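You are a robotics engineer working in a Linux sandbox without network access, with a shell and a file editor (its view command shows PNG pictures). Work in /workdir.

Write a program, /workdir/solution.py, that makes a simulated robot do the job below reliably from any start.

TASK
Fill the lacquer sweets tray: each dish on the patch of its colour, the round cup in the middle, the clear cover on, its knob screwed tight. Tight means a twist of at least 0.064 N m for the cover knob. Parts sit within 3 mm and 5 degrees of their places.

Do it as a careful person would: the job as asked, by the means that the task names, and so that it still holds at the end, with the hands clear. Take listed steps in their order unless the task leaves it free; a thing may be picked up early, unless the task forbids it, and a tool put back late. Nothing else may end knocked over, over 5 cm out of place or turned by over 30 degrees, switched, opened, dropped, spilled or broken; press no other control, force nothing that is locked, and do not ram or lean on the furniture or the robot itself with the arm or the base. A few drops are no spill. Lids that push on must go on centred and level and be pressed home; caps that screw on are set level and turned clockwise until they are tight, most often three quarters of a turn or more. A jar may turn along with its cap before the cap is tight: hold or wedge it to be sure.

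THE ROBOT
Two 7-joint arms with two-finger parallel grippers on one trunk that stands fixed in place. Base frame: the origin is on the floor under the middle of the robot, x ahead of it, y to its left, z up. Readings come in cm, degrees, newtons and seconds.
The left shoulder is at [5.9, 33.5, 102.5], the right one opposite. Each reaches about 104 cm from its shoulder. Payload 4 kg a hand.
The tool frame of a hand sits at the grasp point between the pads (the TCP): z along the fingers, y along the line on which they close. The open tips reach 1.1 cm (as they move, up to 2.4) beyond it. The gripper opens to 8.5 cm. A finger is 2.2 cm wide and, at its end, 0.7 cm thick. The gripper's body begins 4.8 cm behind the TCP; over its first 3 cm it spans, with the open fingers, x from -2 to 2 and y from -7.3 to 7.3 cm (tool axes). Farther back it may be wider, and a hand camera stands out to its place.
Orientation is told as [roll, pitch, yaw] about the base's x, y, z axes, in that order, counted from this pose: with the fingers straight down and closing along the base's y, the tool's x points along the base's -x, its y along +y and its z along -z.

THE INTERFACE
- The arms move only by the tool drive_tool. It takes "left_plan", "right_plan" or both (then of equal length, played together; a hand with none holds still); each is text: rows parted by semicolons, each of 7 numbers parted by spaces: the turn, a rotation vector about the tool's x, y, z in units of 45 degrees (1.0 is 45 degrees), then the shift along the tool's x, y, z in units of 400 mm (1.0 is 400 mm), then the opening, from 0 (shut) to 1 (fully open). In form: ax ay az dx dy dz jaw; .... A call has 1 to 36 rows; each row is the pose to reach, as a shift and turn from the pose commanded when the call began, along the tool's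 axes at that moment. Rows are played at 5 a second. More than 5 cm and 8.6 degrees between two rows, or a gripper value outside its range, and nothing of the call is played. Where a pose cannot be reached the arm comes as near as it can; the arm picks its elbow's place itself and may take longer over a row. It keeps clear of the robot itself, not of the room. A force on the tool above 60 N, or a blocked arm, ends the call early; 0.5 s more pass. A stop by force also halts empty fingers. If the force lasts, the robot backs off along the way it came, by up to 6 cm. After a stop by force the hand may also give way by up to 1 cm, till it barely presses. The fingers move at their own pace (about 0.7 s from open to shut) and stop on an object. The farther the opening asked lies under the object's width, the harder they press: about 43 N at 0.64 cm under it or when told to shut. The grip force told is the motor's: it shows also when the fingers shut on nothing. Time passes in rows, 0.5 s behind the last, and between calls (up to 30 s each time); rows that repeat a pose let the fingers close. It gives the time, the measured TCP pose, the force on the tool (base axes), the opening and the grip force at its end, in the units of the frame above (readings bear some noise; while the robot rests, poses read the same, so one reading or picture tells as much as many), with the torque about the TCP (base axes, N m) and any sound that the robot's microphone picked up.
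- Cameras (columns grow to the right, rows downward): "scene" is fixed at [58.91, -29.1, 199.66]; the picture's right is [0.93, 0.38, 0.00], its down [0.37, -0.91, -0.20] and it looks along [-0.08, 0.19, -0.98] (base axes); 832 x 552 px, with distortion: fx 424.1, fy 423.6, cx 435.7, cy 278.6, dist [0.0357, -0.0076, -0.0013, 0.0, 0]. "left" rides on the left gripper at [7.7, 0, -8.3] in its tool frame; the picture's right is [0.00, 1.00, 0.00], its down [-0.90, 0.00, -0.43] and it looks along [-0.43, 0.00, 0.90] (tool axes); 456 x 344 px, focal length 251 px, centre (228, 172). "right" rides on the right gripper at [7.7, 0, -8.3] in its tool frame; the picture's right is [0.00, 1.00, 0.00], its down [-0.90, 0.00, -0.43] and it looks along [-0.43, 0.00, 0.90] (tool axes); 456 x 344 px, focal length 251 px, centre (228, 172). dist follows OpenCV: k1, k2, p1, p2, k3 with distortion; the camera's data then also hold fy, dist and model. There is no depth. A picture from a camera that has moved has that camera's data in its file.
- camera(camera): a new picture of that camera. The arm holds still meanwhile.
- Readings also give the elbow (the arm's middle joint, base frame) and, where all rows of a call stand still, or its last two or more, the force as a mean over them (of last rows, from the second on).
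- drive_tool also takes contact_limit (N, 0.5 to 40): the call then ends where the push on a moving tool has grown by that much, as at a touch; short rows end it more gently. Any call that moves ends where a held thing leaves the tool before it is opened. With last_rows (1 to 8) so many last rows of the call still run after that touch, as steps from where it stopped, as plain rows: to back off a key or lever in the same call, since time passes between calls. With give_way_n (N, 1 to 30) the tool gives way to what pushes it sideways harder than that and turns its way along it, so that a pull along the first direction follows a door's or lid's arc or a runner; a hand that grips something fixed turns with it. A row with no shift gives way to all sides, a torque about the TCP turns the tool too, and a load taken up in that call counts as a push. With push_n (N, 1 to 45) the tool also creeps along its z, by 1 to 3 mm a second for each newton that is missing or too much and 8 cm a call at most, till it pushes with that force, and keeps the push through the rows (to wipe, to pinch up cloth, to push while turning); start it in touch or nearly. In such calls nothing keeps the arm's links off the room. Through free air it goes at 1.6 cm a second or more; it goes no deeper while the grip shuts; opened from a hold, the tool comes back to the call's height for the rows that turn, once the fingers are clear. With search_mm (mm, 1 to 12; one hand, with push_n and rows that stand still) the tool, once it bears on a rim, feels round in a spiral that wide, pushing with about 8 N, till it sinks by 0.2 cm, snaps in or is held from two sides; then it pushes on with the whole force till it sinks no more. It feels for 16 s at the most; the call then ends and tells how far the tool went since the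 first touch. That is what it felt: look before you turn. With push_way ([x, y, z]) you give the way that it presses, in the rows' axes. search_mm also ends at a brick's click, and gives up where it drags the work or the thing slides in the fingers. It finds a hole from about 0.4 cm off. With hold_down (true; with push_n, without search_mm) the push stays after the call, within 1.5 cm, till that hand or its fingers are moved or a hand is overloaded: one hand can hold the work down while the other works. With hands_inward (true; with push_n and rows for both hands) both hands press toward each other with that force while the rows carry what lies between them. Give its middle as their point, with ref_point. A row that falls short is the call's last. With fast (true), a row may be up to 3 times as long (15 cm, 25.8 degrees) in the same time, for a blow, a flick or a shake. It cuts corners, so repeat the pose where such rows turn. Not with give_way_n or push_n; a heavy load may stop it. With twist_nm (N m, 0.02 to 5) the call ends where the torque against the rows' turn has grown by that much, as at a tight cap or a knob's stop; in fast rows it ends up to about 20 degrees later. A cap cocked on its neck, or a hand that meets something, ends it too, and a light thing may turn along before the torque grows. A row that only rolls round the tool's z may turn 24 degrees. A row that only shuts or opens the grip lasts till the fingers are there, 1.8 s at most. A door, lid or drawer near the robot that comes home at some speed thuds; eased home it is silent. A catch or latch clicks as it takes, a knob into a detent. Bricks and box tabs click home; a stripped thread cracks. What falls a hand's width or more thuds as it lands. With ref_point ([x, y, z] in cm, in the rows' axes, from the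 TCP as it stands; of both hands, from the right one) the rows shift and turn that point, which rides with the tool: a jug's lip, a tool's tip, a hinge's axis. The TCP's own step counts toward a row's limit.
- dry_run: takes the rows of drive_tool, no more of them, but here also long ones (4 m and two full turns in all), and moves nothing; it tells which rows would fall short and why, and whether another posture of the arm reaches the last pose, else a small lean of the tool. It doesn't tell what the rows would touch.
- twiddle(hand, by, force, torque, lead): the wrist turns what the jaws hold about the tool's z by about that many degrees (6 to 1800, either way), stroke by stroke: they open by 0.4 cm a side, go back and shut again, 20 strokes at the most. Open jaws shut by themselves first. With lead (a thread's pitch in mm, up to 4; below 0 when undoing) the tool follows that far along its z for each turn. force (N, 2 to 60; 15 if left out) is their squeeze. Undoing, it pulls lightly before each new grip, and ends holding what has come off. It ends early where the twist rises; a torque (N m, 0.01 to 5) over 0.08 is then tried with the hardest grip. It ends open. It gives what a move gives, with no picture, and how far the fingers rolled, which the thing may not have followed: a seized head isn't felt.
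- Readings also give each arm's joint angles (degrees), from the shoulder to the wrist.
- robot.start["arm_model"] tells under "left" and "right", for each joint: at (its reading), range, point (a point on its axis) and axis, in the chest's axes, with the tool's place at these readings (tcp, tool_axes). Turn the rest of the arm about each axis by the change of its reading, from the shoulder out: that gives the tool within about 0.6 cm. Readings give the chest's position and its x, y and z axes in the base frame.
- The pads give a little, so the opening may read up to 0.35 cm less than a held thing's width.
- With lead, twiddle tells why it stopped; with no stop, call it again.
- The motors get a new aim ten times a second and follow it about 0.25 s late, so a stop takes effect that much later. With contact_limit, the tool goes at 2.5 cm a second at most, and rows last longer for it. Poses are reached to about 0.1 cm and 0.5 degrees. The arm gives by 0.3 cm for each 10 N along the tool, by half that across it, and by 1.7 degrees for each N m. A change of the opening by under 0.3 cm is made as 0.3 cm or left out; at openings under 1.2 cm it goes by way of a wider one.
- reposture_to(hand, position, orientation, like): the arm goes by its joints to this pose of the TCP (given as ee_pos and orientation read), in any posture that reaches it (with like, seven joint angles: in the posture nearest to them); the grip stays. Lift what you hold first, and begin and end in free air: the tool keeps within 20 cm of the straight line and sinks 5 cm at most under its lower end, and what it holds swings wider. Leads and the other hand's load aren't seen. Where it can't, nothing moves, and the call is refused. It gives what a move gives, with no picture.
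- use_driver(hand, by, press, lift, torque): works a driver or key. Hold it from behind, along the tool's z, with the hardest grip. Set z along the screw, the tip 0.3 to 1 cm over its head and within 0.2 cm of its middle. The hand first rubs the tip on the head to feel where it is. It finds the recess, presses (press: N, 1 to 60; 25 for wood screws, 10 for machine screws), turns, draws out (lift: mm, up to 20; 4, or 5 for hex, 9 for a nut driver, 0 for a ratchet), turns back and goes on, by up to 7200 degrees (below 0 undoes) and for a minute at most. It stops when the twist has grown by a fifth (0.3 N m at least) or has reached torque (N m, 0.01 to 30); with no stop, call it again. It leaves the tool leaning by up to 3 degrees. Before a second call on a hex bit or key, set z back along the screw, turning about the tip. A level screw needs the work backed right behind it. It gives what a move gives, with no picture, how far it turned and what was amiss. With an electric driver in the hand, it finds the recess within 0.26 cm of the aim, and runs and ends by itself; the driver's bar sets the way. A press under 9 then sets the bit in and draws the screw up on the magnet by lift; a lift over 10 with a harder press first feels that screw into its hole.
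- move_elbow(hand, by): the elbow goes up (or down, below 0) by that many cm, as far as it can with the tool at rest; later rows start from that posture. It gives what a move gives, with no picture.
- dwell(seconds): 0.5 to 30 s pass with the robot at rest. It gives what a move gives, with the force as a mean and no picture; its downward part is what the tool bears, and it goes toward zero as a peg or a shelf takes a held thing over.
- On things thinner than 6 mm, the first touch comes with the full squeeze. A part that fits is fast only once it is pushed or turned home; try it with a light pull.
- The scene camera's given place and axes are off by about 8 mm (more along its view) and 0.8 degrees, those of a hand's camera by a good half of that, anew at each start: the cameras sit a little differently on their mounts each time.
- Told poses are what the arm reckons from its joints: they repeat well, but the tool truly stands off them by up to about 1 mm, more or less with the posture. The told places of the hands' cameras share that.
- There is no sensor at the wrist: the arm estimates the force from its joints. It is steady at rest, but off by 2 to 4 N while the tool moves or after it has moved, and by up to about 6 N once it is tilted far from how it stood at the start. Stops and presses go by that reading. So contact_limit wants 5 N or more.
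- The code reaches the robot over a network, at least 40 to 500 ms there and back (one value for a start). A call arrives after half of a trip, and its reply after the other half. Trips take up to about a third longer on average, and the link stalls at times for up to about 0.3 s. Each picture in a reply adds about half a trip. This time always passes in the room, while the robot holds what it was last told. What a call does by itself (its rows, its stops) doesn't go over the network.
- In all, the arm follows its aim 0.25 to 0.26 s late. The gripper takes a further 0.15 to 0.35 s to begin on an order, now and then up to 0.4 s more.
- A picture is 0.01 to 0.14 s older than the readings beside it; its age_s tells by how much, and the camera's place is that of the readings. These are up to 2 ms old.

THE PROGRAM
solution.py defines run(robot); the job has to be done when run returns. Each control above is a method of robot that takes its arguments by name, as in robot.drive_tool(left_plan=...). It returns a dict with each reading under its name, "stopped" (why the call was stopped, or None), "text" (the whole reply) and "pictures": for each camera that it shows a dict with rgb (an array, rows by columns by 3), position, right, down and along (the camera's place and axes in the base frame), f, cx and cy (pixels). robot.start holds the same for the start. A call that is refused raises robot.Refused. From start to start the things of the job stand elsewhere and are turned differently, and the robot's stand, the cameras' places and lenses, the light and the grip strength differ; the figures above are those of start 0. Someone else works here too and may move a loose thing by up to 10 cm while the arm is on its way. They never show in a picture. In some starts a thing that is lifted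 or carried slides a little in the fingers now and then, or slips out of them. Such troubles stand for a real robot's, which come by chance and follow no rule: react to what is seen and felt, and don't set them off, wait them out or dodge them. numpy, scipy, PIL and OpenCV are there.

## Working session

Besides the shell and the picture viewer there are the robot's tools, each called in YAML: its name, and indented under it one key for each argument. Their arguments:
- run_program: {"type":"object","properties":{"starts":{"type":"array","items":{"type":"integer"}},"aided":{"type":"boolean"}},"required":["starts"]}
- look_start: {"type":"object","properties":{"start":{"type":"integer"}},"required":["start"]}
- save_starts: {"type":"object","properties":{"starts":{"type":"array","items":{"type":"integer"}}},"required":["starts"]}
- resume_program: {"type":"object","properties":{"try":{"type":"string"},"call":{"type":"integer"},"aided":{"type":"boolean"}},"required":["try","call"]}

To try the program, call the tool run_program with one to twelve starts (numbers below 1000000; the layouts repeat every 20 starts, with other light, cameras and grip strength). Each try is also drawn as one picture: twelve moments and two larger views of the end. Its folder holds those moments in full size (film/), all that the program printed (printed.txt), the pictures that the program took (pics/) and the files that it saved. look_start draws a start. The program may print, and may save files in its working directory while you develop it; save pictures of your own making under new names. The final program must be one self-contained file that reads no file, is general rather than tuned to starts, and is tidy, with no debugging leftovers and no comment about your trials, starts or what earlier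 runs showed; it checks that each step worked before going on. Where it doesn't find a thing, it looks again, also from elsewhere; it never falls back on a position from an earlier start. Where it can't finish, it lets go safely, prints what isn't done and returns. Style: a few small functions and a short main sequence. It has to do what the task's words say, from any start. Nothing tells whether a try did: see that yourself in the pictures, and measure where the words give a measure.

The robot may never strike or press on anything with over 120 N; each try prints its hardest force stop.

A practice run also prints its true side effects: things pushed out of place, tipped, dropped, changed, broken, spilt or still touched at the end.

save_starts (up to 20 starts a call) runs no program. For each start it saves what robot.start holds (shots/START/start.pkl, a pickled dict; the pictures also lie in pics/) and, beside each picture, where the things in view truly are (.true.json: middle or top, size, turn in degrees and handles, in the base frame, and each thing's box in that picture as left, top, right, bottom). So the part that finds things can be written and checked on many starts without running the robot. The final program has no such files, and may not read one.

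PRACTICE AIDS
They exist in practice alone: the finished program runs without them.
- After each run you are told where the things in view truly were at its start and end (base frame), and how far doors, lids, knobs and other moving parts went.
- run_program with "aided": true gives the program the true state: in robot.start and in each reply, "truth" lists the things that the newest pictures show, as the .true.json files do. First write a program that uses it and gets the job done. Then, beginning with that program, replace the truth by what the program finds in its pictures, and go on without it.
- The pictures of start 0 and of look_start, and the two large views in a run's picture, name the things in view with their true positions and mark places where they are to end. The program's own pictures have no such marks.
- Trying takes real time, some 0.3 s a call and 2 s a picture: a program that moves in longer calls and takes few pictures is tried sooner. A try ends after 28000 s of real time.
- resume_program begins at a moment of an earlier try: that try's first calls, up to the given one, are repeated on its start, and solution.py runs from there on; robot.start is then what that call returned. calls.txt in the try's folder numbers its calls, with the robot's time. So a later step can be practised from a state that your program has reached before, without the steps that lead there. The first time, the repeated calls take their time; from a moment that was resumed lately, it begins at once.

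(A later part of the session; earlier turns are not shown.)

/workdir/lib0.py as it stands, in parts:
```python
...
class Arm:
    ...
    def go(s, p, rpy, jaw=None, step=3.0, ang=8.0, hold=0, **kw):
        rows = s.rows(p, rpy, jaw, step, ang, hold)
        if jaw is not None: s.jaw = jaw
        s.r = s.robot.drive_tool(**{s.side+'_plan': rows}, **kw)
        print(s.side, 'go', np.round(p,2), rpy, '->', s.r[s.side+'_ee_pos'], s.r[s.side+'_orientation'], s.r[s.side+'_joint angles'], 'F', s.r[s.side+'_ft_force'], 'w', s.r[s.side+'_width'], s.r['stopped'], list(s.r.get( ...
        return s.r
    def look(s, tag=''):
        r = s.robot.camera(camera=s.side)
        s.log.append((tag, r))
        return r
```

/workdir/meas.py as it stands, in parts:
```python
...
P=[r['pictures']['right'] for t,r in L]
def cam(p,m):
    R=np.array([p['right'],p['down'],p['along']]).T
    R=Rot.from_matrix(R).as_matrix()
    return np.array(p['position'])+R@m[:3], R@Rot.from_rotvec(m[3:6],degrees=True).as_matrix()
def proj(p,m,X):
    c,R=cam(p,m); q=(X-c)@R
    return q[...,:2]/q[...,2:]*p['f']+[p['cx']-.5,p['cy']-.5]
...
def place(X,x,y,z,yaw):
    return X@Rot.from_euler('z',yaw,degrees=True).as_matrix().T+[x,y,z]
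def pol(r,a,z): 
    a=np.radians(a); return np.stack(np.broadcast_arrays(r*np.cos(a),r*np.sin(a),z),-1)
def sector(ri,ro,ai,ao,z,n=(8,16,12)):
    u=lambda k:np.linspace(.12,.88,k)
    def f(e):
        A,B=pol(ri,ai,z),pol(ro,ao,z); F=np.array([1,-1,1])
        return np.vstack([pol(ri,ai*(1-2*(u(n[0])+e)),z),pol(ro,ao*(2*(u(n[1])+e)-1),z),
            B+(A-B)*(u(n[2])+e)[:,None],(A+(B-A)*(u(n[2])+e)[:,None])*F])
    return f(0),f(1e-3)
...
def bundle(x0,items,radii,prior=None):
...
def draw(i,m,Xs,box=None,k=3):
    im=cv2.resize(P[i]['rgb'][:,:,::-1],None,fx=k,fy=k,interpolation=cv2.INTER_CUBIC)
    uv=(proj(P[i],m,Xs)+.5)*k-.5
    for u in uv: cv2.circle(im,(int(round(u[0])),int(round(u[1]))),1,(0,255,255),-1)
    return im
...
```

View /workdir/v/a.png

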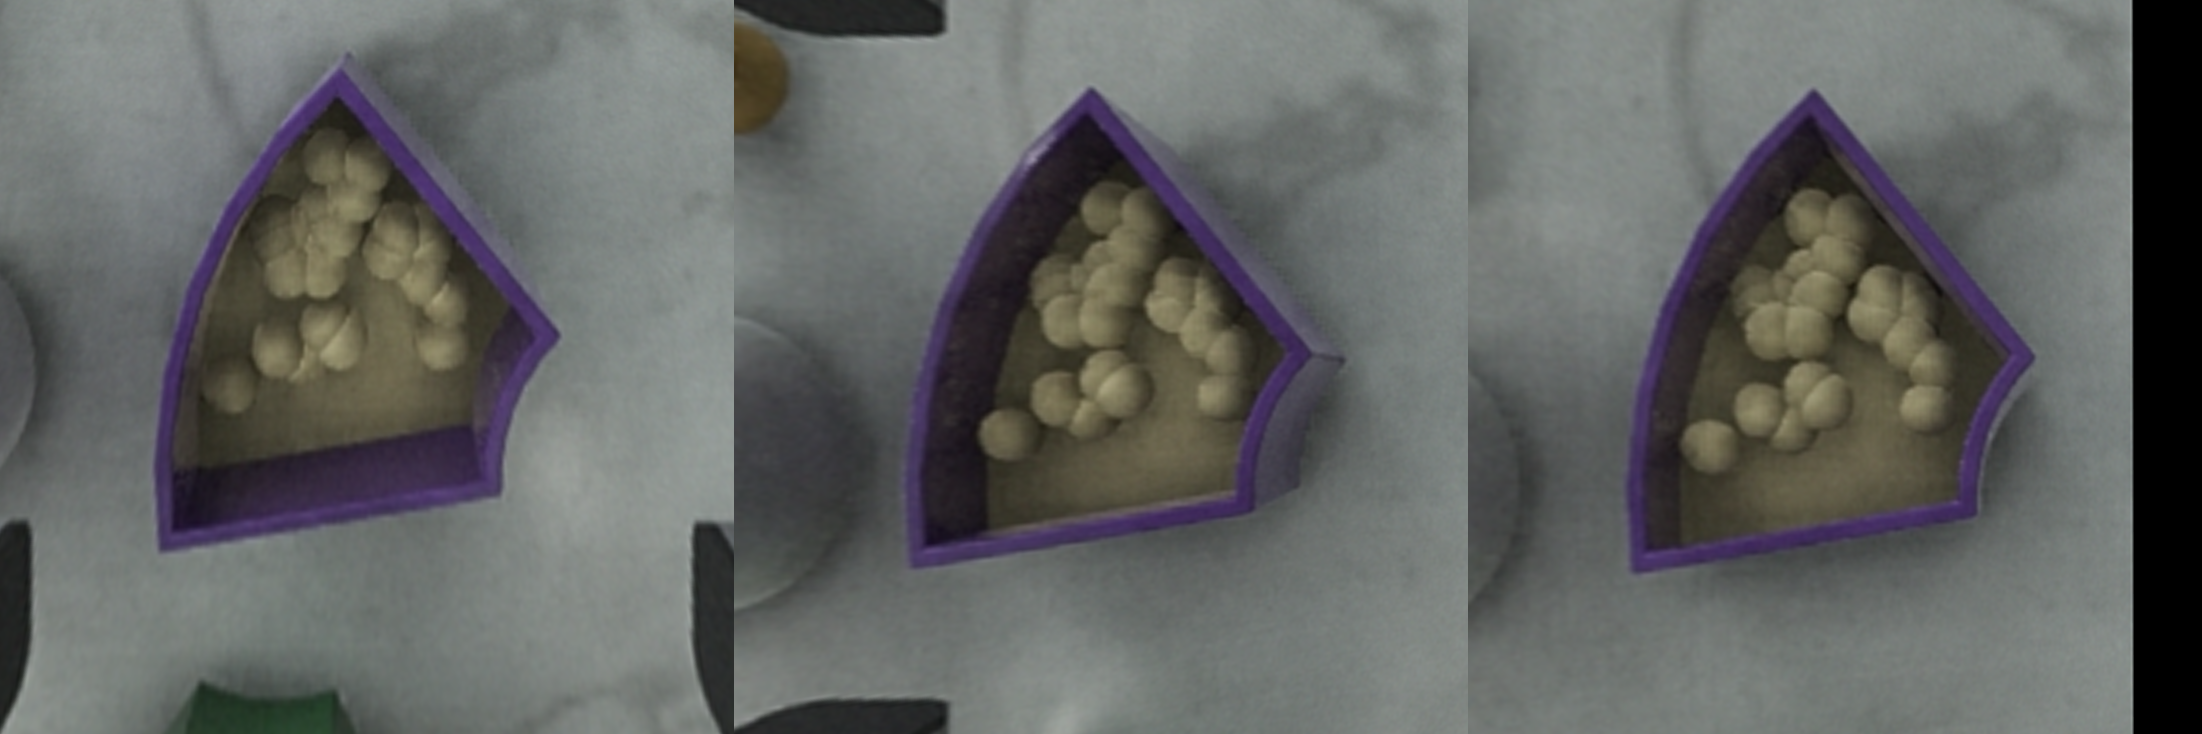

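View /workdir/v/b.png

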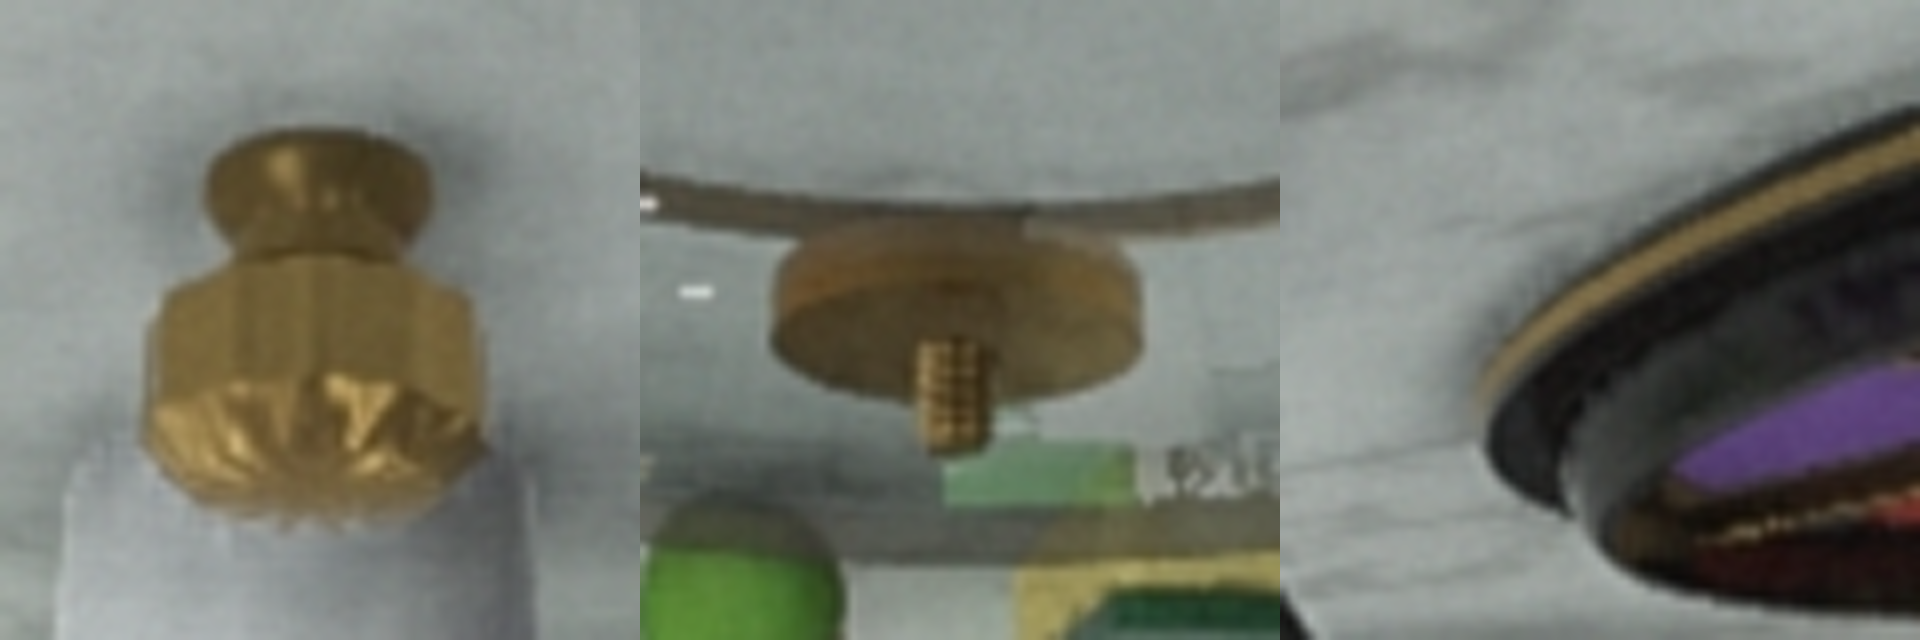

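```bash
cd /workdir; cat > m3.py <<'EOF'
from meas import *
np.set_printoptions(suppress=True,linewidth=150)
x5=np.load('m5.npy')
def sec(ri,ro,gap,z,n=(8,16,12)): return sector(ri,ro,30-np.degrees(np.arcsin(gap/ri)),30-np.degrees(np.arcsin(gap/ro)),z,n)
def tray(x):
    A,B=sec(*x[10:13],0)
    return [np.vstack([place(Z,x[6],x[7],x[8],x[9]+60*k) for k in range(6)]) for Z in (A,B)]
def dishf(i,o,which):
    def f(x):
        ri,ro,gap,w=x[13:17]
        if which=='in': ri,ro,gap=ri+w,ro-w,gap+w
        A,B=sec(ri,ro,gap,0,(10,24,16))
        return [place(Z-[5.7,0,0],x[o],x[o+1],85,x[o+2]) for Z in (A,B)]
    A,B=f(x0); t=B-A; nrm=np.c_[t[:,1],-t[:,0],0*t[:,0]]; nrm/=np.linalg.norm(nrm,axis=1)[:,None]
    v=cam(P[i],x0[:6])[0]-A; v/=np.linalg.norm(v,axis=1)[:,None]
    d=(nrm*v).sum(1)
    keep=d<-0.03 if which=='out' else d>0.03
    return lambda x:[Z[keep] for Z in f(x)]
x0=np.r_[x5[:12],.775, 3.15,8.55,.25,.25, 58.7,-16.4,159+90, 69.6,-18.5,-94+90]
x0[2]-=.3; x0[0]-=.0;x0[8]=82.7
x0[:13]=bundle(x0[:13],[(i,tray) for i in range(5)],[3,2],prior=np.r_[[1]*6,0,0,300,0,0,0,0])
items=[(i,tray) for i in range(5)]+[(i,dishf(i,17,w)) for i in (5,6,7,8,12,13,0) for w in ('out',)]+[(i,dishf(i,20,w)) for i in (5,13,0) for w in ('out',)]
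x0=bundle(x0,items,[8,6,4,3,2],prior=np.r_[[.3]*6,[0.01]*17])
items+=[(i,dishf(i,17,w)) for i in (5,6,7,8,12,13) for w in ('in',)]
x=bundle(x0,items,[2,1.5,1.5],prior=np.r_[[.3]*6,[0.01]*17])
print(np.round(x,3)); np.save('m5b.npy',x)
A=[draw(i,x[:6],np.vstack([f(x)[0] for j,f in items if j==i]),k=2) for i in (6,7,13,5)]
cv2.imwrite('v/a.png',np.vstack([np.hstack(A[:2]),np.hstack(A[2:])]))
EOF
python3 m3.py
```

```text
rms 0.15004766537553677 1453
rms 0.15919615104376894 1799
rms 0.16578587534793704 1897
[  0.239  -0.161   0.09    0.033  -0.278  -0.282  57.962   1.45   82.899   1.745   3.963   7.803   0.773   3.113   8.546   0.257   0.294  58.719
 -16.529 249.497  69.637 -18.618  -3.675]/workdir/m3.py:4: RuntimeWarning: invalid value encountered in arcsin
  def sec(ri,ro,gap,z,n=(8,16,12)): return sector(ri,ro,30-np.degrees(np.arcsin(gap/ri)),30-np.degrees(np.arcsin(gap/ro)),z,n)
```

View /workdir/v/a.png

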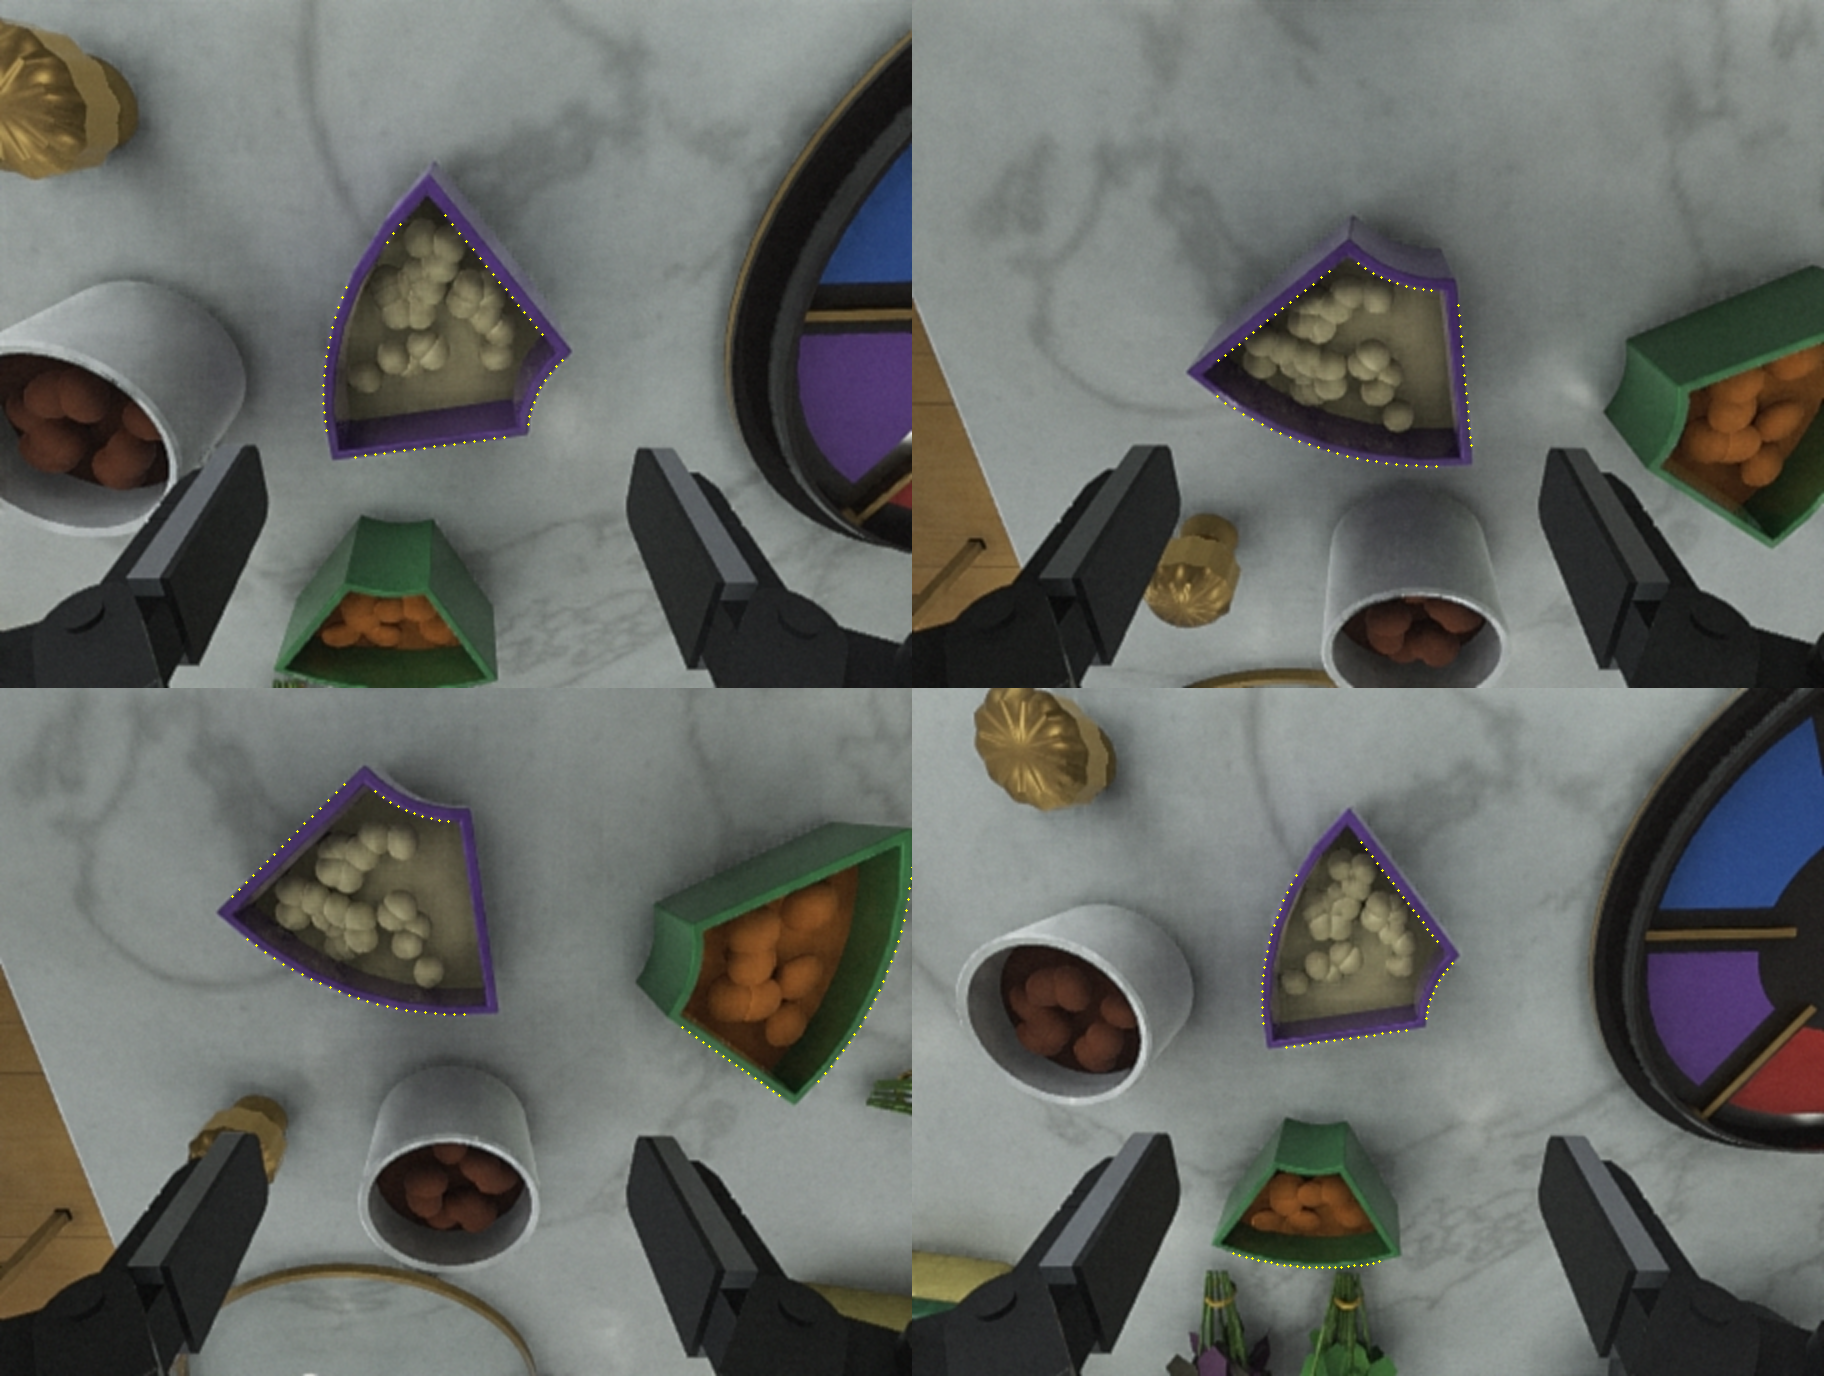

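```bash
cd /workdir; cat > m4.py <<'EOF'
from meas import *
np.set_printoptions(suppress=True,linewidth=150)
x5=np.load('m5b.npy'); m=x5[:6]
def circ(c,r,z,n=72,e=0): return pol(r,np.arange(n)*360/n+e,z)+[c[0],c[1],0]
def fitc(name,x0,views,side=0,radii=(4,3,2,1.5),prior=[0,0,0,0]):
    items=[]
    for i in views:
        A=circ(x0[:2],x0[2],x0[3]); nr=A-[x0[0],x0[1],x0[3]]; v=cam(P[i],m)[0]-A
        d=(nr*v).sum(1)/x0[2]/np.linalg.norm(v,axis=1)
        keep=side*d>0.02 if side else d>-9
        items.append((i,lambda x,keep=keep:[circ(x[6:8],x[8],x[9],e=e)[keep] for e in (0,.1)]))
    x=bundle(np.r_[m,x0],items,radii,prior=np.r_[[1e3]*6,prior]); print(name,np.round(x[6:],3)); return x[6:]
fitc('cup top outer',[60.4,-25.7,2.9,86.4],[5,9,12,13,10,15,7],-1)
fitc('cup top inner',[60.4,-25.7,2.6,86.4],[5,9,12,13,10,15,7],1,radii=(2,1.5))
fitc('cup bottom',[60.4,-25.7,2.9,82],[5,9,12,13,10,15,7],1)
fitc('disc top',[55.5,-42.8,1.3,87.2],[14,15,16,17,18,19],-1)
fitc('disc bottom',[55.5,-42.8,1.3,86.8],[16,17,18],1,radii=(2,1.5))
def pic(i,Xs,box,k):
    im=draw(i,m,Xs,k=k); return im[box[1]*k:box[3]*k,box[0]*k:box[2]*k]
def side(i,c,half,z0,z1,res=.008):
    cp=cam(P[i],m)[0]; d=np.array(c)-cp[:2]; d/=np.linalg.norm(d); t=np.array([-d[1],d[0]])
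    g=np.arange(-half,half,res); z=np.arange(z1,z0,-res)
    X=np.stack(np.broadcast_arrays(c[0]+t[0]*g[None],c[1]+t[1]*g[None],z[:,None]),-1)
    uv=proj(P[i],m,X).astype(np.float32); im=cv2.remap(P[i]['rgb'],uv[...,0],uv[...,1],cv2.INTER_CUBIC)[:,:,::-1].copy()
    for zz in np.arange(np.ceil(z0),z1,.5): r=int((z1-zz)/res); im[r,::6]=(0,255,255); cv2.putText(im,str(zz),(0,r),0,.5,(0,255,255),1)
    for gg in np.arange(-2,2.1,.5):
        if abs(gg)<half: im[::6,int((gg+half)/res)]=(0,255,255)
    return im
def radial(i,c,z,ang,r0,r1,res=.008):
    X=np.stack(np.broadcast_arrays(np.arange(r0,r1,res)[None],np.arange(-1,1,res)[:,None],z),-1)
    uv=proj(P[i],m,place(X,c[0],c[1],0,ang)).astype(np.float32); im=cv2.remap(P[i]['rgb'],uv[...,0],uv[...,1],cv2.INTER_CUBIC)[:,:,::-1].copy()
    im=(255*(im/255.)**.5).astype(np.uint8)
    for r in np.arange(np.ceil(r0),r1,.5): k=int((r-r0)/res); im[::6,k]=(0,255,255); cv2.putText(im,str(r),(k,12),0,.5,(0,255,255),1)
    return im
A=np.hstack([side(11,[52.9,-25.4],2,81.2,86),side(18,[52.9,-25.4],2,81.2,86),side(17,[55.5,-42.8],2,84.7,89.5),side(18,[55.5,-42.8],2,84.7,89.5)])
B=np.vstack([np.hstack([radial(8,[57.96,1.45],84,-88.3,2.5,10.5),radial(1,[57.96,1.45],84,181.7,2.5,10.5)]),np.hstack([radial(8,[57.96,1.45],83.3,-88.3,2.5,10.5),radial(6,[57.96,1.45],82.85,-88.3,2.5,10.5)])])
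cv2.imwrite('v/a.png',np.vstack([A[:,:2000],B[:,:2000]]))
fitc('band out bottom',[55.5,-42.8,9.45,82.0],[9,10,11,17,18,12],1,radii=(3,2,1.5))
fitc('band in bottom',[55.5,-42.8,9.15,82.0],[14,15,16,17,18,19],-1,radii=(3,2,1.5))
fitc('band out top',[55.5,-42.8,9.45,82.4],[14,15,16,17,18,19],-1,radii=(2,1.5))
fitc('band in top',[55.5,-42.8,9.25,82.4],[9,10,11,17,18,12],1,radii=(2,1.5))
fitc('lip top outer',[57.96,1.45,9.,84],[0,1,2,3,4],-1,radii=(3,2,1.5))
fitc('ledge bottom',[57.96,1.45,9.7,82],[5,6,8,11],1,radii=(3,2,1.5))
fitc('ledge top',[57.96,1.45,9.7,82.8],[0,3,4],-1,radii=(2,1.5))
EOF
python3 m4.py 2>&1 | paste - -
```

```text
rms 0.6077102211634654 188	cup top outer [ 60.282 -25.703   2.739  86.359]
rms 0.17941096118649183 215	cup top inner [ 60.443 -25.789   2.569  86.375]
rms 0.17235236836708615 211	cup bottom [ 60.442 -25.794   2.895  82.365]
rms 0.20104089001055822 237	disc top [ 55.496 -42.896   1.385  87.272]
rms 0.1772682161763091 102	disc bottom [ 55.443 -42.899   1.349  86.814]
rms 0.22573109908706918 102	band out bottom [ 55.485 -42.868   9.397  82.042]
rms 0.27489428950810196 343	band in bottom [ 55.494 -42.893   9.102  82.118]
rms 0.5938390280292803 333	band out top [ 55.499 -42.694   9.297  82.573]
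rms 0.15318731154395043 97	band in top [ 55.521 -42.866   9.399  82.506]
rms 0.49265402087465304 305	lip top outer [57.99   1.43   9.005 83.86 ]
Traceback (most recent call last):	  File "/workdir/m4.py", line 43, in <module>
  File "/workdir/m4.py", line 12, in fitc	    x=bundle(np.r_[m,x0],items,radii,prior=np.r_[[1e3]*6,prior]); print(name,np.round(x[6:],3)); return x[6:]
  File "/workdir/meas.py", line 46, in bundle	    obs=[measure(P[i],x[:6],*f(x),r) for i,f in items]
         ~~~~~~~^^^^^^^^^^^^^^^^^^^^	  File "/workdir/meas.py", line 35, in measure
cv2.error: OpenCV(4.12.0) /io/opencv/modules/imgproc/src/imgwarp.cpp:1703: error: (-215:Assertion failed) !_map1.empty() in function 'remap'	
```

View /workdir/v/a.png

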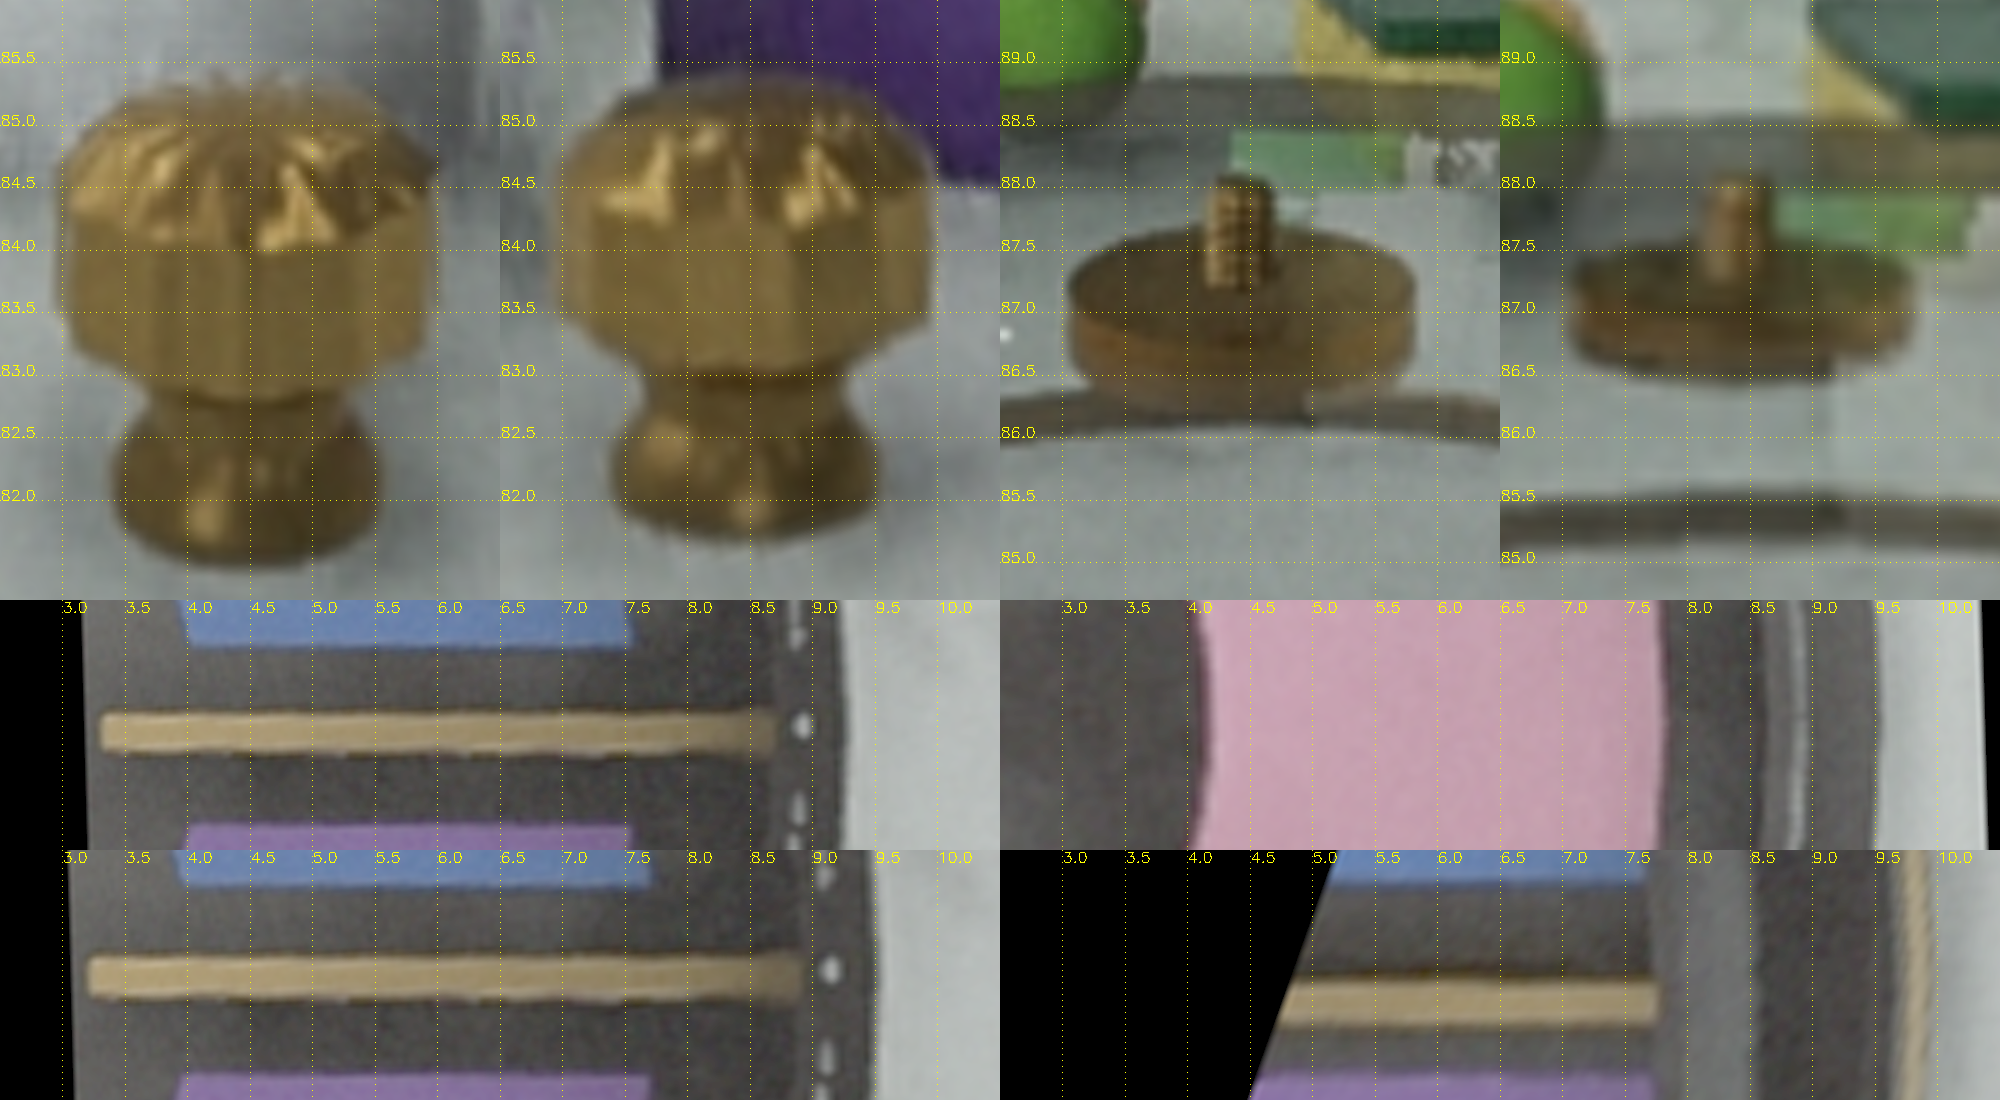

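```bash
cd /workdir; cat > ex2.py <<'EOF'
def short(r):
    print('   >>', ' | '.join(l for l in r['text'].split('\n') if not l.startswith(('left','chest','right_elbow','truth'))))
def run(robot):
    R = Arm(robot, 'right')
    kx,ky=52.9,-25.47; cx,cy=55.5,-42.88
    R.go([kx,ky,92],[0,0,0],jaw=.55); R.look()
    R.go([kx,ky,85.5],[0,0,0],step=1.5,hold=2); R.go([kx,ky,85.5],[0,0,0],hold=1); R.look()
    short(R.go([kx,ky,85.5],[0,0,0],jaw=0,hold=3)); R.look()
    R.go([kx,ky,93.5],[0,0,0],step=2); R.look()
    R.go([cx,cy,93.5],[0,0,0],step=2,hold=2); R.look()
    R.go([cx,cy,92],[0,0,0],step=2,hold=2); R.look()
    short(R.go([cx,cy,90],[0,0,0],step=.1,contact_limit=5)); R.look()
    R.r=robot.drive_tool(right_plan=';'.join(['0 0 0 0 0 0 0']*10),push_n=8); short(R.r); R.look()
    for k in range(8):
        R.r=robot.drive_tool(right_plan=';'.join(f'0 0 {(i+1)*10/45:.4f} 0 0 0 0' for i in range(4)),push_n=8,twist_nm=0.07); short(R.r)
        if R.r['stopped']: break
    R.look()
    for k in range(3):
        R.r=robot.twiddle(hand='right',by=720,force=15,torque=0.075,lead=0.8); short(R.r); R.look()
    pickle.dump(R.log, open('log.pkl','wb'))
EOF
cat lib0.py ex2.py > solution.py
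```

```text
(no output)
```

run_program:
  starts: [5]

```text
start 5: the program ran to its end; ended at 35 s after 26 calls; force stops 0; side effects: none; picture: runs/004_start5/film.png
truly, at the start (base frame, cm): lacquer sweets tray middle [57.9, 1.5, 83.0], turned -88.0 degrees; red sweets dish middle [62.3, 19.5, 83.5], turned 46.0 degrees; yellow sweets dish middle [53.4, 38.5, 83.5], turned 50.0 degrees; green sweets dish middle [69.6, -18.5, 83.5], turned -94.0 degrees; pink sweets dish middle [49.9, 18.3, 83.5], turned -5.0 degrees; blue sweets dish middle [72.0, 29.8, 83.5], turned 90.0 degrees; purple sweets dish middle [58.7, -16.4, 83.5], turned 159.0 degrees; round sweets cup middle [60.4, -25.7, 84.2], turned -73.0 degrees; clear tray cover middle [55.5, -42.8, 85.0], turned -159.0 degrees; cover knob middle [52.9, -25.4, 83.5], turned 178.0 degrees; pestle middle [78.0, 15.0, 90.0], turned -90.0 degrees
truly, at the end (base frame, cm): lacquer sweets tray middle [57.9, 1.5, 83.0], turned -88.0 degrees; red sweets dish middle [62.3, 19.5, 83.5], turned 46.0 degrees; yellow sweets dish middle [53.4, 38.5, 83.5], turned 50.0 degrees; green sweets dish middle [69.6, -18.5, 83.5], turned -94.0 degrees; pink sweets dish middle [49.9, 18.3, 83.5], turned -5.0 degrees; blue sweets dish middle [72.0, 29.8, 83.5], turned 90.0 degrees; purple sweets dish middle [58.7, -16.4, 83.5], turned 159.0 degrees; round sweets cup middle [60.4, -25.7, 84.2], turned -73.0 degrees; clear tray cover middle [55.5, -42.8, 85.0], turned -159.0 degrees; cover knob middle [58.2, -31.2, 83.5], turned 178.0 degrees; lime middle [78.0, -47.0, 84.0], turned -80.0 degrees; sponge middle [80.0, -38.0, 83.6]; kumquat middle [86.0, -47.0, 83.4], turned -93.0 degrees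; perilla bunch middle [82.2, -23.5, 83.6], turned -90.0 degrees; mint bunch middle [82.2, -17.0, 83.6], turned -90.0 degrees; pestle middle [78.0, 15.0, 90.0], turned -90.0 degrees
s much as was asked; the commanded pose now lies on the row's line, as far along as the tool got
   >> t: 23.7 | right_ee_pos: [55.53, -42.86, 90.34] | right_orientation: [-0.1, -0.1, 0.0] | right_ft_force: [-0.2, -1.3, 8.0] | right_mean force: [-0.14, -1.28, 7.47] | right_wrist_torque: [0.2, 0.39, 0.04] | right_width: 0.0 | right_grasp_force: 33.6 | right_joint angles: [-40.6, 45.2, -53.4, 85.6, 37.9, 68.4, 161.1] | right joints allow a turn about the tool's z of: [360.0, -30.0]
   >> t: 25.9 | right_ee_pos: [55.54, -42.99, 90.34] | right_orientation: [0.1, -0.4, -40.0] | right_ft_force: [0.5, -2.3, 6.4] | right_wrist_torque: [0.28, 0.31, 0.0] | right_width: 0.0 | right_grasp_force: 33.7 | right_joint angles: [-36.4, 41.2, -43.4, 86.1, 30.4, 64.5, 127.0] | right joints allow a turn about the tool's z of: [360.0, -70.0]
   >> t: 27.4 | right_ee_pos: [55.54, -43.04, 90.35] | right_orientation: [0.2, -0.4, -60.0] | right_ft_force: [1.4, -1.1, 0.8] | right_wrist_torque: [0.07, 0.3, 0.01] | right_width: 0.0 | right_grasp_force: 34.9 | right_joint angles: [-33.8, 39.6, -38.1, 86.2, 26.4, 63.1, 110.0] | right joints allow a turn about the tool's z of: [350.0, -90.0] | stopped in row 4 (right hand): the torque grew by the amount asked; the commanded pose is now the measured one
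   >> t: 29.9 | right_ee_pos: [55.52, -43.03, 90.35] | right_orientation: [0.2, -0.4, -60.2] | right_ft_force: [1.0, -1.3, 0.1] | right_mean force: [0.98, -1.2, 0.11] | right_wrist_torque: [0.09, 0.27, 0.01] | right_width: 0.0 | right_grasp_force: 35.4 | right_joint angles: [-33.8, 39.5, -38.1, 86.2, 26.4, 63.0, 109.9] | fingers rolled: 0.0 | strokes: 0 | stopped: the jaws are shut, and hold nothing
   >> t: 32.4 | right_ee_pos: [55.52, -43.03, 90.35] | right_orientation: [0.2, -0.4, -60.2] | right_ft_force: [1.0, -1.2, 0.2] | right_mean force: [0.99, -1.2, 0.1] | right_wrist_torque: [0.07, 0.29, 0.01] | right_width: 0.0 | right_grasp_force: 34.9 | right_joint angles: [-33.8, 39.5, -38.1, 86.2, 26.4, 63.0, 109.9] | fingers rolled: 0.0 | strokes: 0 | stopped: the jaws are shut, and hold nothing
   >> t: 35.0 | right_ee_pos: [55.52, -43.03, 90.35] | right_orientation: [0.2, -0.4, -60.2] | right_ft_force: [0.9, -1.1, 0.0] | right_mean force: [0.97, -1.19, 0.1] | right_wrist_torque: [0.05, 0.26, 0.02] | right_width: 0.0 | right_grasp_force: 34.7 | right_joint angles: [-33.8, 39.5, -38.1, 86.2, 26.4, 63.0, 109.9] | fingers rolled: 0.0 | strokes: 0 | stopped: the jaws are shut, and hold nothing
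```

```bash
cd /workdir; cat > sheet.py <<'EOF'
import sys,glob,cv2,numpy as np
run=sorted(glob.glob(f'runs/{sys.argv[1]}*'))[0]
fs=[f for f in sorted(glob.glob(run+'/pics/*.png'),key=lambda f:int(f.split('/')[-1].split('_')[0])) if 'scene' not in f]
num=lambda f:int(f.split('/')[-1].split('_')[0])
a,b=(int(v) for v in sys.argv[2].split('-')); fs=[f for f in fs if a<=num(f)<=b]
k=float(sys.argv[3]) if len(sys.argv)>3 else 1; n=int(sys.argv[4]) if len(sys.argv)>4 else 4
ims=[]
for f in fs:
    im=cv2.resize(cv2.imread(f),None,fx=k,fy=k,interpolation=cv2.INTER_CUBIC if k>1 else cv2.INTER_AREA); cv2.putText(im,f.split('/')[-1][:-4],(5,18),0,.6,(0,255,255),2); ims.append(im)
while len(ims)%n: ims.append(0*ims[0])
cv2.imwrite('v/s.png',np.vstack([np.hstack(ims[i:i+n]) for i in range(0,len(ims),n)]))
EOF
python3 sheet.py 004 0-7 0.8 5; cut -c1-200 runs/004_start5/calls.txt | head; ls runs/004_start5/pics/*.png
```

```text
1 2.4 s drive_tool
2 2.6 s camera
3 4.8 s drive_tool
4 5.9 s drive_tool
5 6.1 s camera
6 8.4 s drive_tool
7 8.6 s camera
8 10.4 s drive_tool
9 10.6 s camera
10 13.7 s drive_tool
runs/004_start5/pics/000_left.png
runs/004_start5/pics/000_right.png
runs/004_start5/pics/000_scene.png
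runs/004_start5/pics/002_right.png
runs/004_start5/pics/006_right.png
runs/004_start5/pics/008_right.png
runs/004_start5/pics/010_right.png
runs/004_start5/pics/013_right.png
runs/004_start5/pics/015_right.png
runs/004_start5/pics/018_right.png
runs/004_start5/pics/020_right.png
runs/004_start5/pics/024_right.png
runs/004_start5/pics/026_right.png
runs/004_start5/pics/029_right.png
runs/004_start5/pics/031_right.png
```

View /workdir/v/s.png

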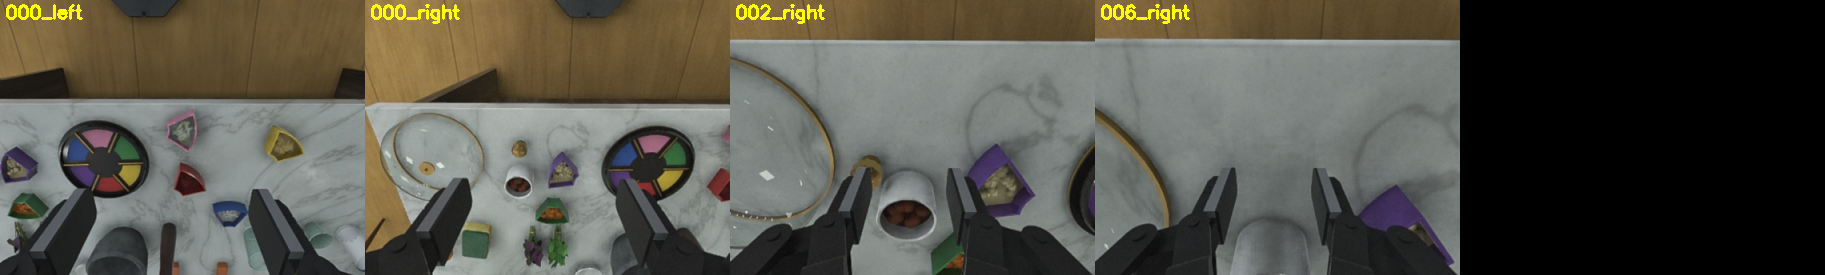

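```bash
cd /workdir; cat > ex2.py <<'EOF'
def short(r):
    print('   >>', ' | '.join(l.replace('right_','') for l in r['text'].split('\n') if not l.startswith(('left','chest','right_elbow','truth','right_joint','right joints'))))
def run(robot):
    R = Arm(robot, 'right')
    kx,ky=52.9,-25.47; cx,cy=55.5,-42.88
    R.go([kx,ky,92],[0,0,0],jaw=.55); r=R.look()
    kx,ky,_=[t for t in r['truth'] if t['name']=='cover knob'][0]['centre']; ky-=.07; O=[0,0,-108]
    R.go([kx,ky,92],O,jaw=.55); r=R.look()
    R.go([kx,ky,85.5],O,step=1.5,hold=2); R.go([kx,ky,85.5],O,hold=1); R.look()
    short(R.go([kx,ky,85.5],O,jaw=0,hold=3)); R.look()
    R.go([kx,ky,93.5],O,step=2); R.look(); O=[0,0,0]
    R.go([cx,cy,93.5],O,step=2,hold=2); R.look()
    R.go([cx,cy,92],O,step=2,hold=2); R.look()
    short(R.go([cx,cy,90],O,step=.1,contact_limit=5)); R.look()
    R.r=robot.drive_tool(right_plan=';'.join(['0 0 0 0 0 0 0']*10),push_n=8); short(R.r); R.look()
    for k in range(8):
        R.r=robot.drive_tool(right_plan=';'.join(f'0 0 {(i+1)*10/45:.4f} 0 0 0 0' for i in range(4)),push_n=8); short(R.r)
        if R.r['stopped']: break
    R.look()
    for k in range(3):
        R.r=robot.twiddle(hand='right',by=720,force=15,torque=0.075,lead=0.8); short(R.r); R.look()
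    pickle.dump(R.log, open('log.pkl','wb'))
EOF
cat lib0.py ex2.py > solution.py
```

```text
(no output)
```

run_program:
  starts: [5]
  aided: true

```text
start 5: the program ran to its end; ended at 226 s after 34 calls; force stops 0; side effects: none; picture: runs/005_start5/film.png
truly, at the start (base frame, cm): lacquer sweets tray middle [57.9, 1.5, 83.0], turned -88.0 degrees; red sweets dish middle [62.3, 19.5, 83.5], turned 46.0 degrees; yellow sweets dish middle [53.4, 38.5, 83.5], turned 50.0 degrees; green sweets dish middle [69.6, -18.5, 83.5], turned -94.0 degrees; pink sweets dish middle [49.9, 18.3, 83.5], turned -5.0 degrees; blue sweets dish middle [72.0, 29.8, 83.5], turned 90.0 degrees; purple sweets dish middle [58.7, -16.4, 83.5], turned 159.0 degrees; round sweets cup middle [60.4, -25.7, 84.2], turned -73.0 degrees; clear tray cover middle [55.5, -42.8, 85.0], turned -159.0 degrees; cover knob middle [52.9, -25.4, 83.5], turned 178.0 degrees; pestle middle [78.0, 15.0, 90.0], turned -90.0 degrees
truly, at the end (base frame, cm): lacquer sweets tray middle [57.9, 1.5, 83.0], turned -88.0 degrees; red sweets dish middle [62.3, 19.5, 83.5], turned 46.0 degrees; yellow sweets dish middle [53.4, 38.5, 83.5], turned 50.0 degrees; green sweets dish middle [69.6, -18.5, 83.5], turned -94.0 degrees; pink sweets dish middle [49.9, 18.3, 83.5], turned -5.0 degrees; blue sweets dish middle [72.0, 29.8, 83.5], turned 90.0 degrees; purple sweets dish middle [58.7, -16.4, 83.5], turned 159.0 degrees; round sweets cup middle [60.4, -25.7, 84.2], turned -73.0 degrees; clear tray cover middle [55.5, -42.9, 85.0], turned -15.0 degrees; cover knob middle [55.5, -42.9, 88.8], turned 71.0 degrees; lime middle [78.0, -47.0, 84.0], turned -80.0 degrees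; sponge middle [80.0, -38.0, 83.6]; kumquat middle [86.0, -47.0, 83.4], turned -93.0 degrees; perilla bunch middle [82.2, -23.5, 83.6], turned -90.0 degrees; mint bunch middle [82.2, -17.0, 83.6], turned -90.0 degrees; pestle middle [78.0, 15.0, 90.0], turned -90.0 degrees
 as much as was asked; the commanded pose now lies on the row's line, as far along as the tool got
   >> t: 25.8 | ee_pos: [55.5, -42.85, 91.27] | orientation: [-0.3, 0.1, 0.3] | ft_force: [-0.7, -0.9, 6.9] | mean force: [-0.72, -0.38, 7.31] | wrist_torque: [-0.03, 0.15, -0.03] | width: 2.88 | grasp_force: 43.9
   >> t: 28.0 | ee_pos: [55.52, -42.83, 91.25] | orientation: [-0.1, 0.1, -39.8] | ft_force: [-1.3, -2.2, 8.0] | wrist_torque: [0.09, 0.17, 0.0] | width: 2.88 | grasp_force: 44.1
   >> t: 29.8 | ee_pos: [55.54, -42.81, 91.24] | orientation: [-0.1, 0.0, -79.8] | ft_force: [-2.2, -2.6, 10.3] | wrist_torque: [0.41, 0.15, 0.1] | width: 2.88 | grasp_force: 43.7
   >> t: 31.5 | ee_pos: [55.56, -42.82, 91.25] | orientation: [0.0, 0.0, -119.6] | ft_force: [-0.4, -1.3, 6.2] | wrist_torque: [0.22, 0.0, 0.08] | width: 2.88 | grasp_force: 43.8
   >> t: 33.2 | ee_pos: [55.58, -42.84, 91.24] | orientation: [0.0, 0.1, -159.8] | ft_force: [0.1, -1.9, 8.5] | wrist_torque: [0.28, 0.16, 0.07] | width: 2.88 | grasp_force: 43.6
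   >> t: 35.0 | ee_pos: [55.58, -42.87, 91.23] | orientation: [-0.1, 0.1, 160.2] | ft_force: [1.4, 0.5, 8.7] | wrist_torque: [-0.1, 0.46, 0.05] | width: 2.88 | grasp_force: 44.0
   >> t: 36.8 | ee_pos: [55.58, -42.91, 91.21] | orientation: [-0.1, 0.1, 120.5] | ft_force: [-2.8, -1.2, 5.9] | wrist_torque: [0.2, 0.01, 0.06] | width: 2.88 | grasp_force: 44.1
   >> t: 38.5 | ee_pos: [55.55, -42.92, 91.19] | orientation: [-0.1, 0.0, 80.2] | ft_force: [-2.8, -1.4, 8.0] | wrist_torque: [0.26, 0.04, 0.07] | width: 2.88 | grasp_force: 44.0
   >> t: 40.2 | ee_pos: [55.53, -42.91, 91.18] | orientation: [-0.1, -0.2, 40.1] | ft_force: [-3.0, -0.7, 6.2] | wrist_torque: [0.18, -0.06, 0.16] | width: 2.88 | grasp_force: 43.6
   >> t: 100.3 | ee_pos: [55.43, -42.9, 91.06] | orientation: [0.4, -1.0, 40.0] | ft_force: [0.6, -0.5, 0.9] | mean force: [0.46, -0.48, 0.92] | wrist_torque: [0.07, 0.16, -0.01] | width: 4.25 | grasp_force: 0.1 | fingers rolled: 720.0 | strokes: 5
   >> t: 161.3 | ee_pos: [55.5, -42.88, 91.5] | orientation: [-0.3, -0.9, 39.8] | ft_force: [-0.5, -1.0, 0.7] | mean force: [-0.43, -0.75, 1.17] | wrist_torque: [0.12, -0.11, 0.12] | width: 4.28 | grasp_force: 0.0 | fingers rolled: 720.0 | strokes: 5
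   >> t: 225.5 | ee_pos: [55.51, -42.89, 91.69] | orientation: [0.1, -0.6, -35.5] | ft_force: [-0.8, -0.2, 0.1] | mean force: [-0.67, -0.27, -0.09] | wrist_torque: [0.05, -0.06, 0.0] | width: 4.28 | grasp_force: 0.1 | fingers rolled: 611.0 | strokes: 6
```

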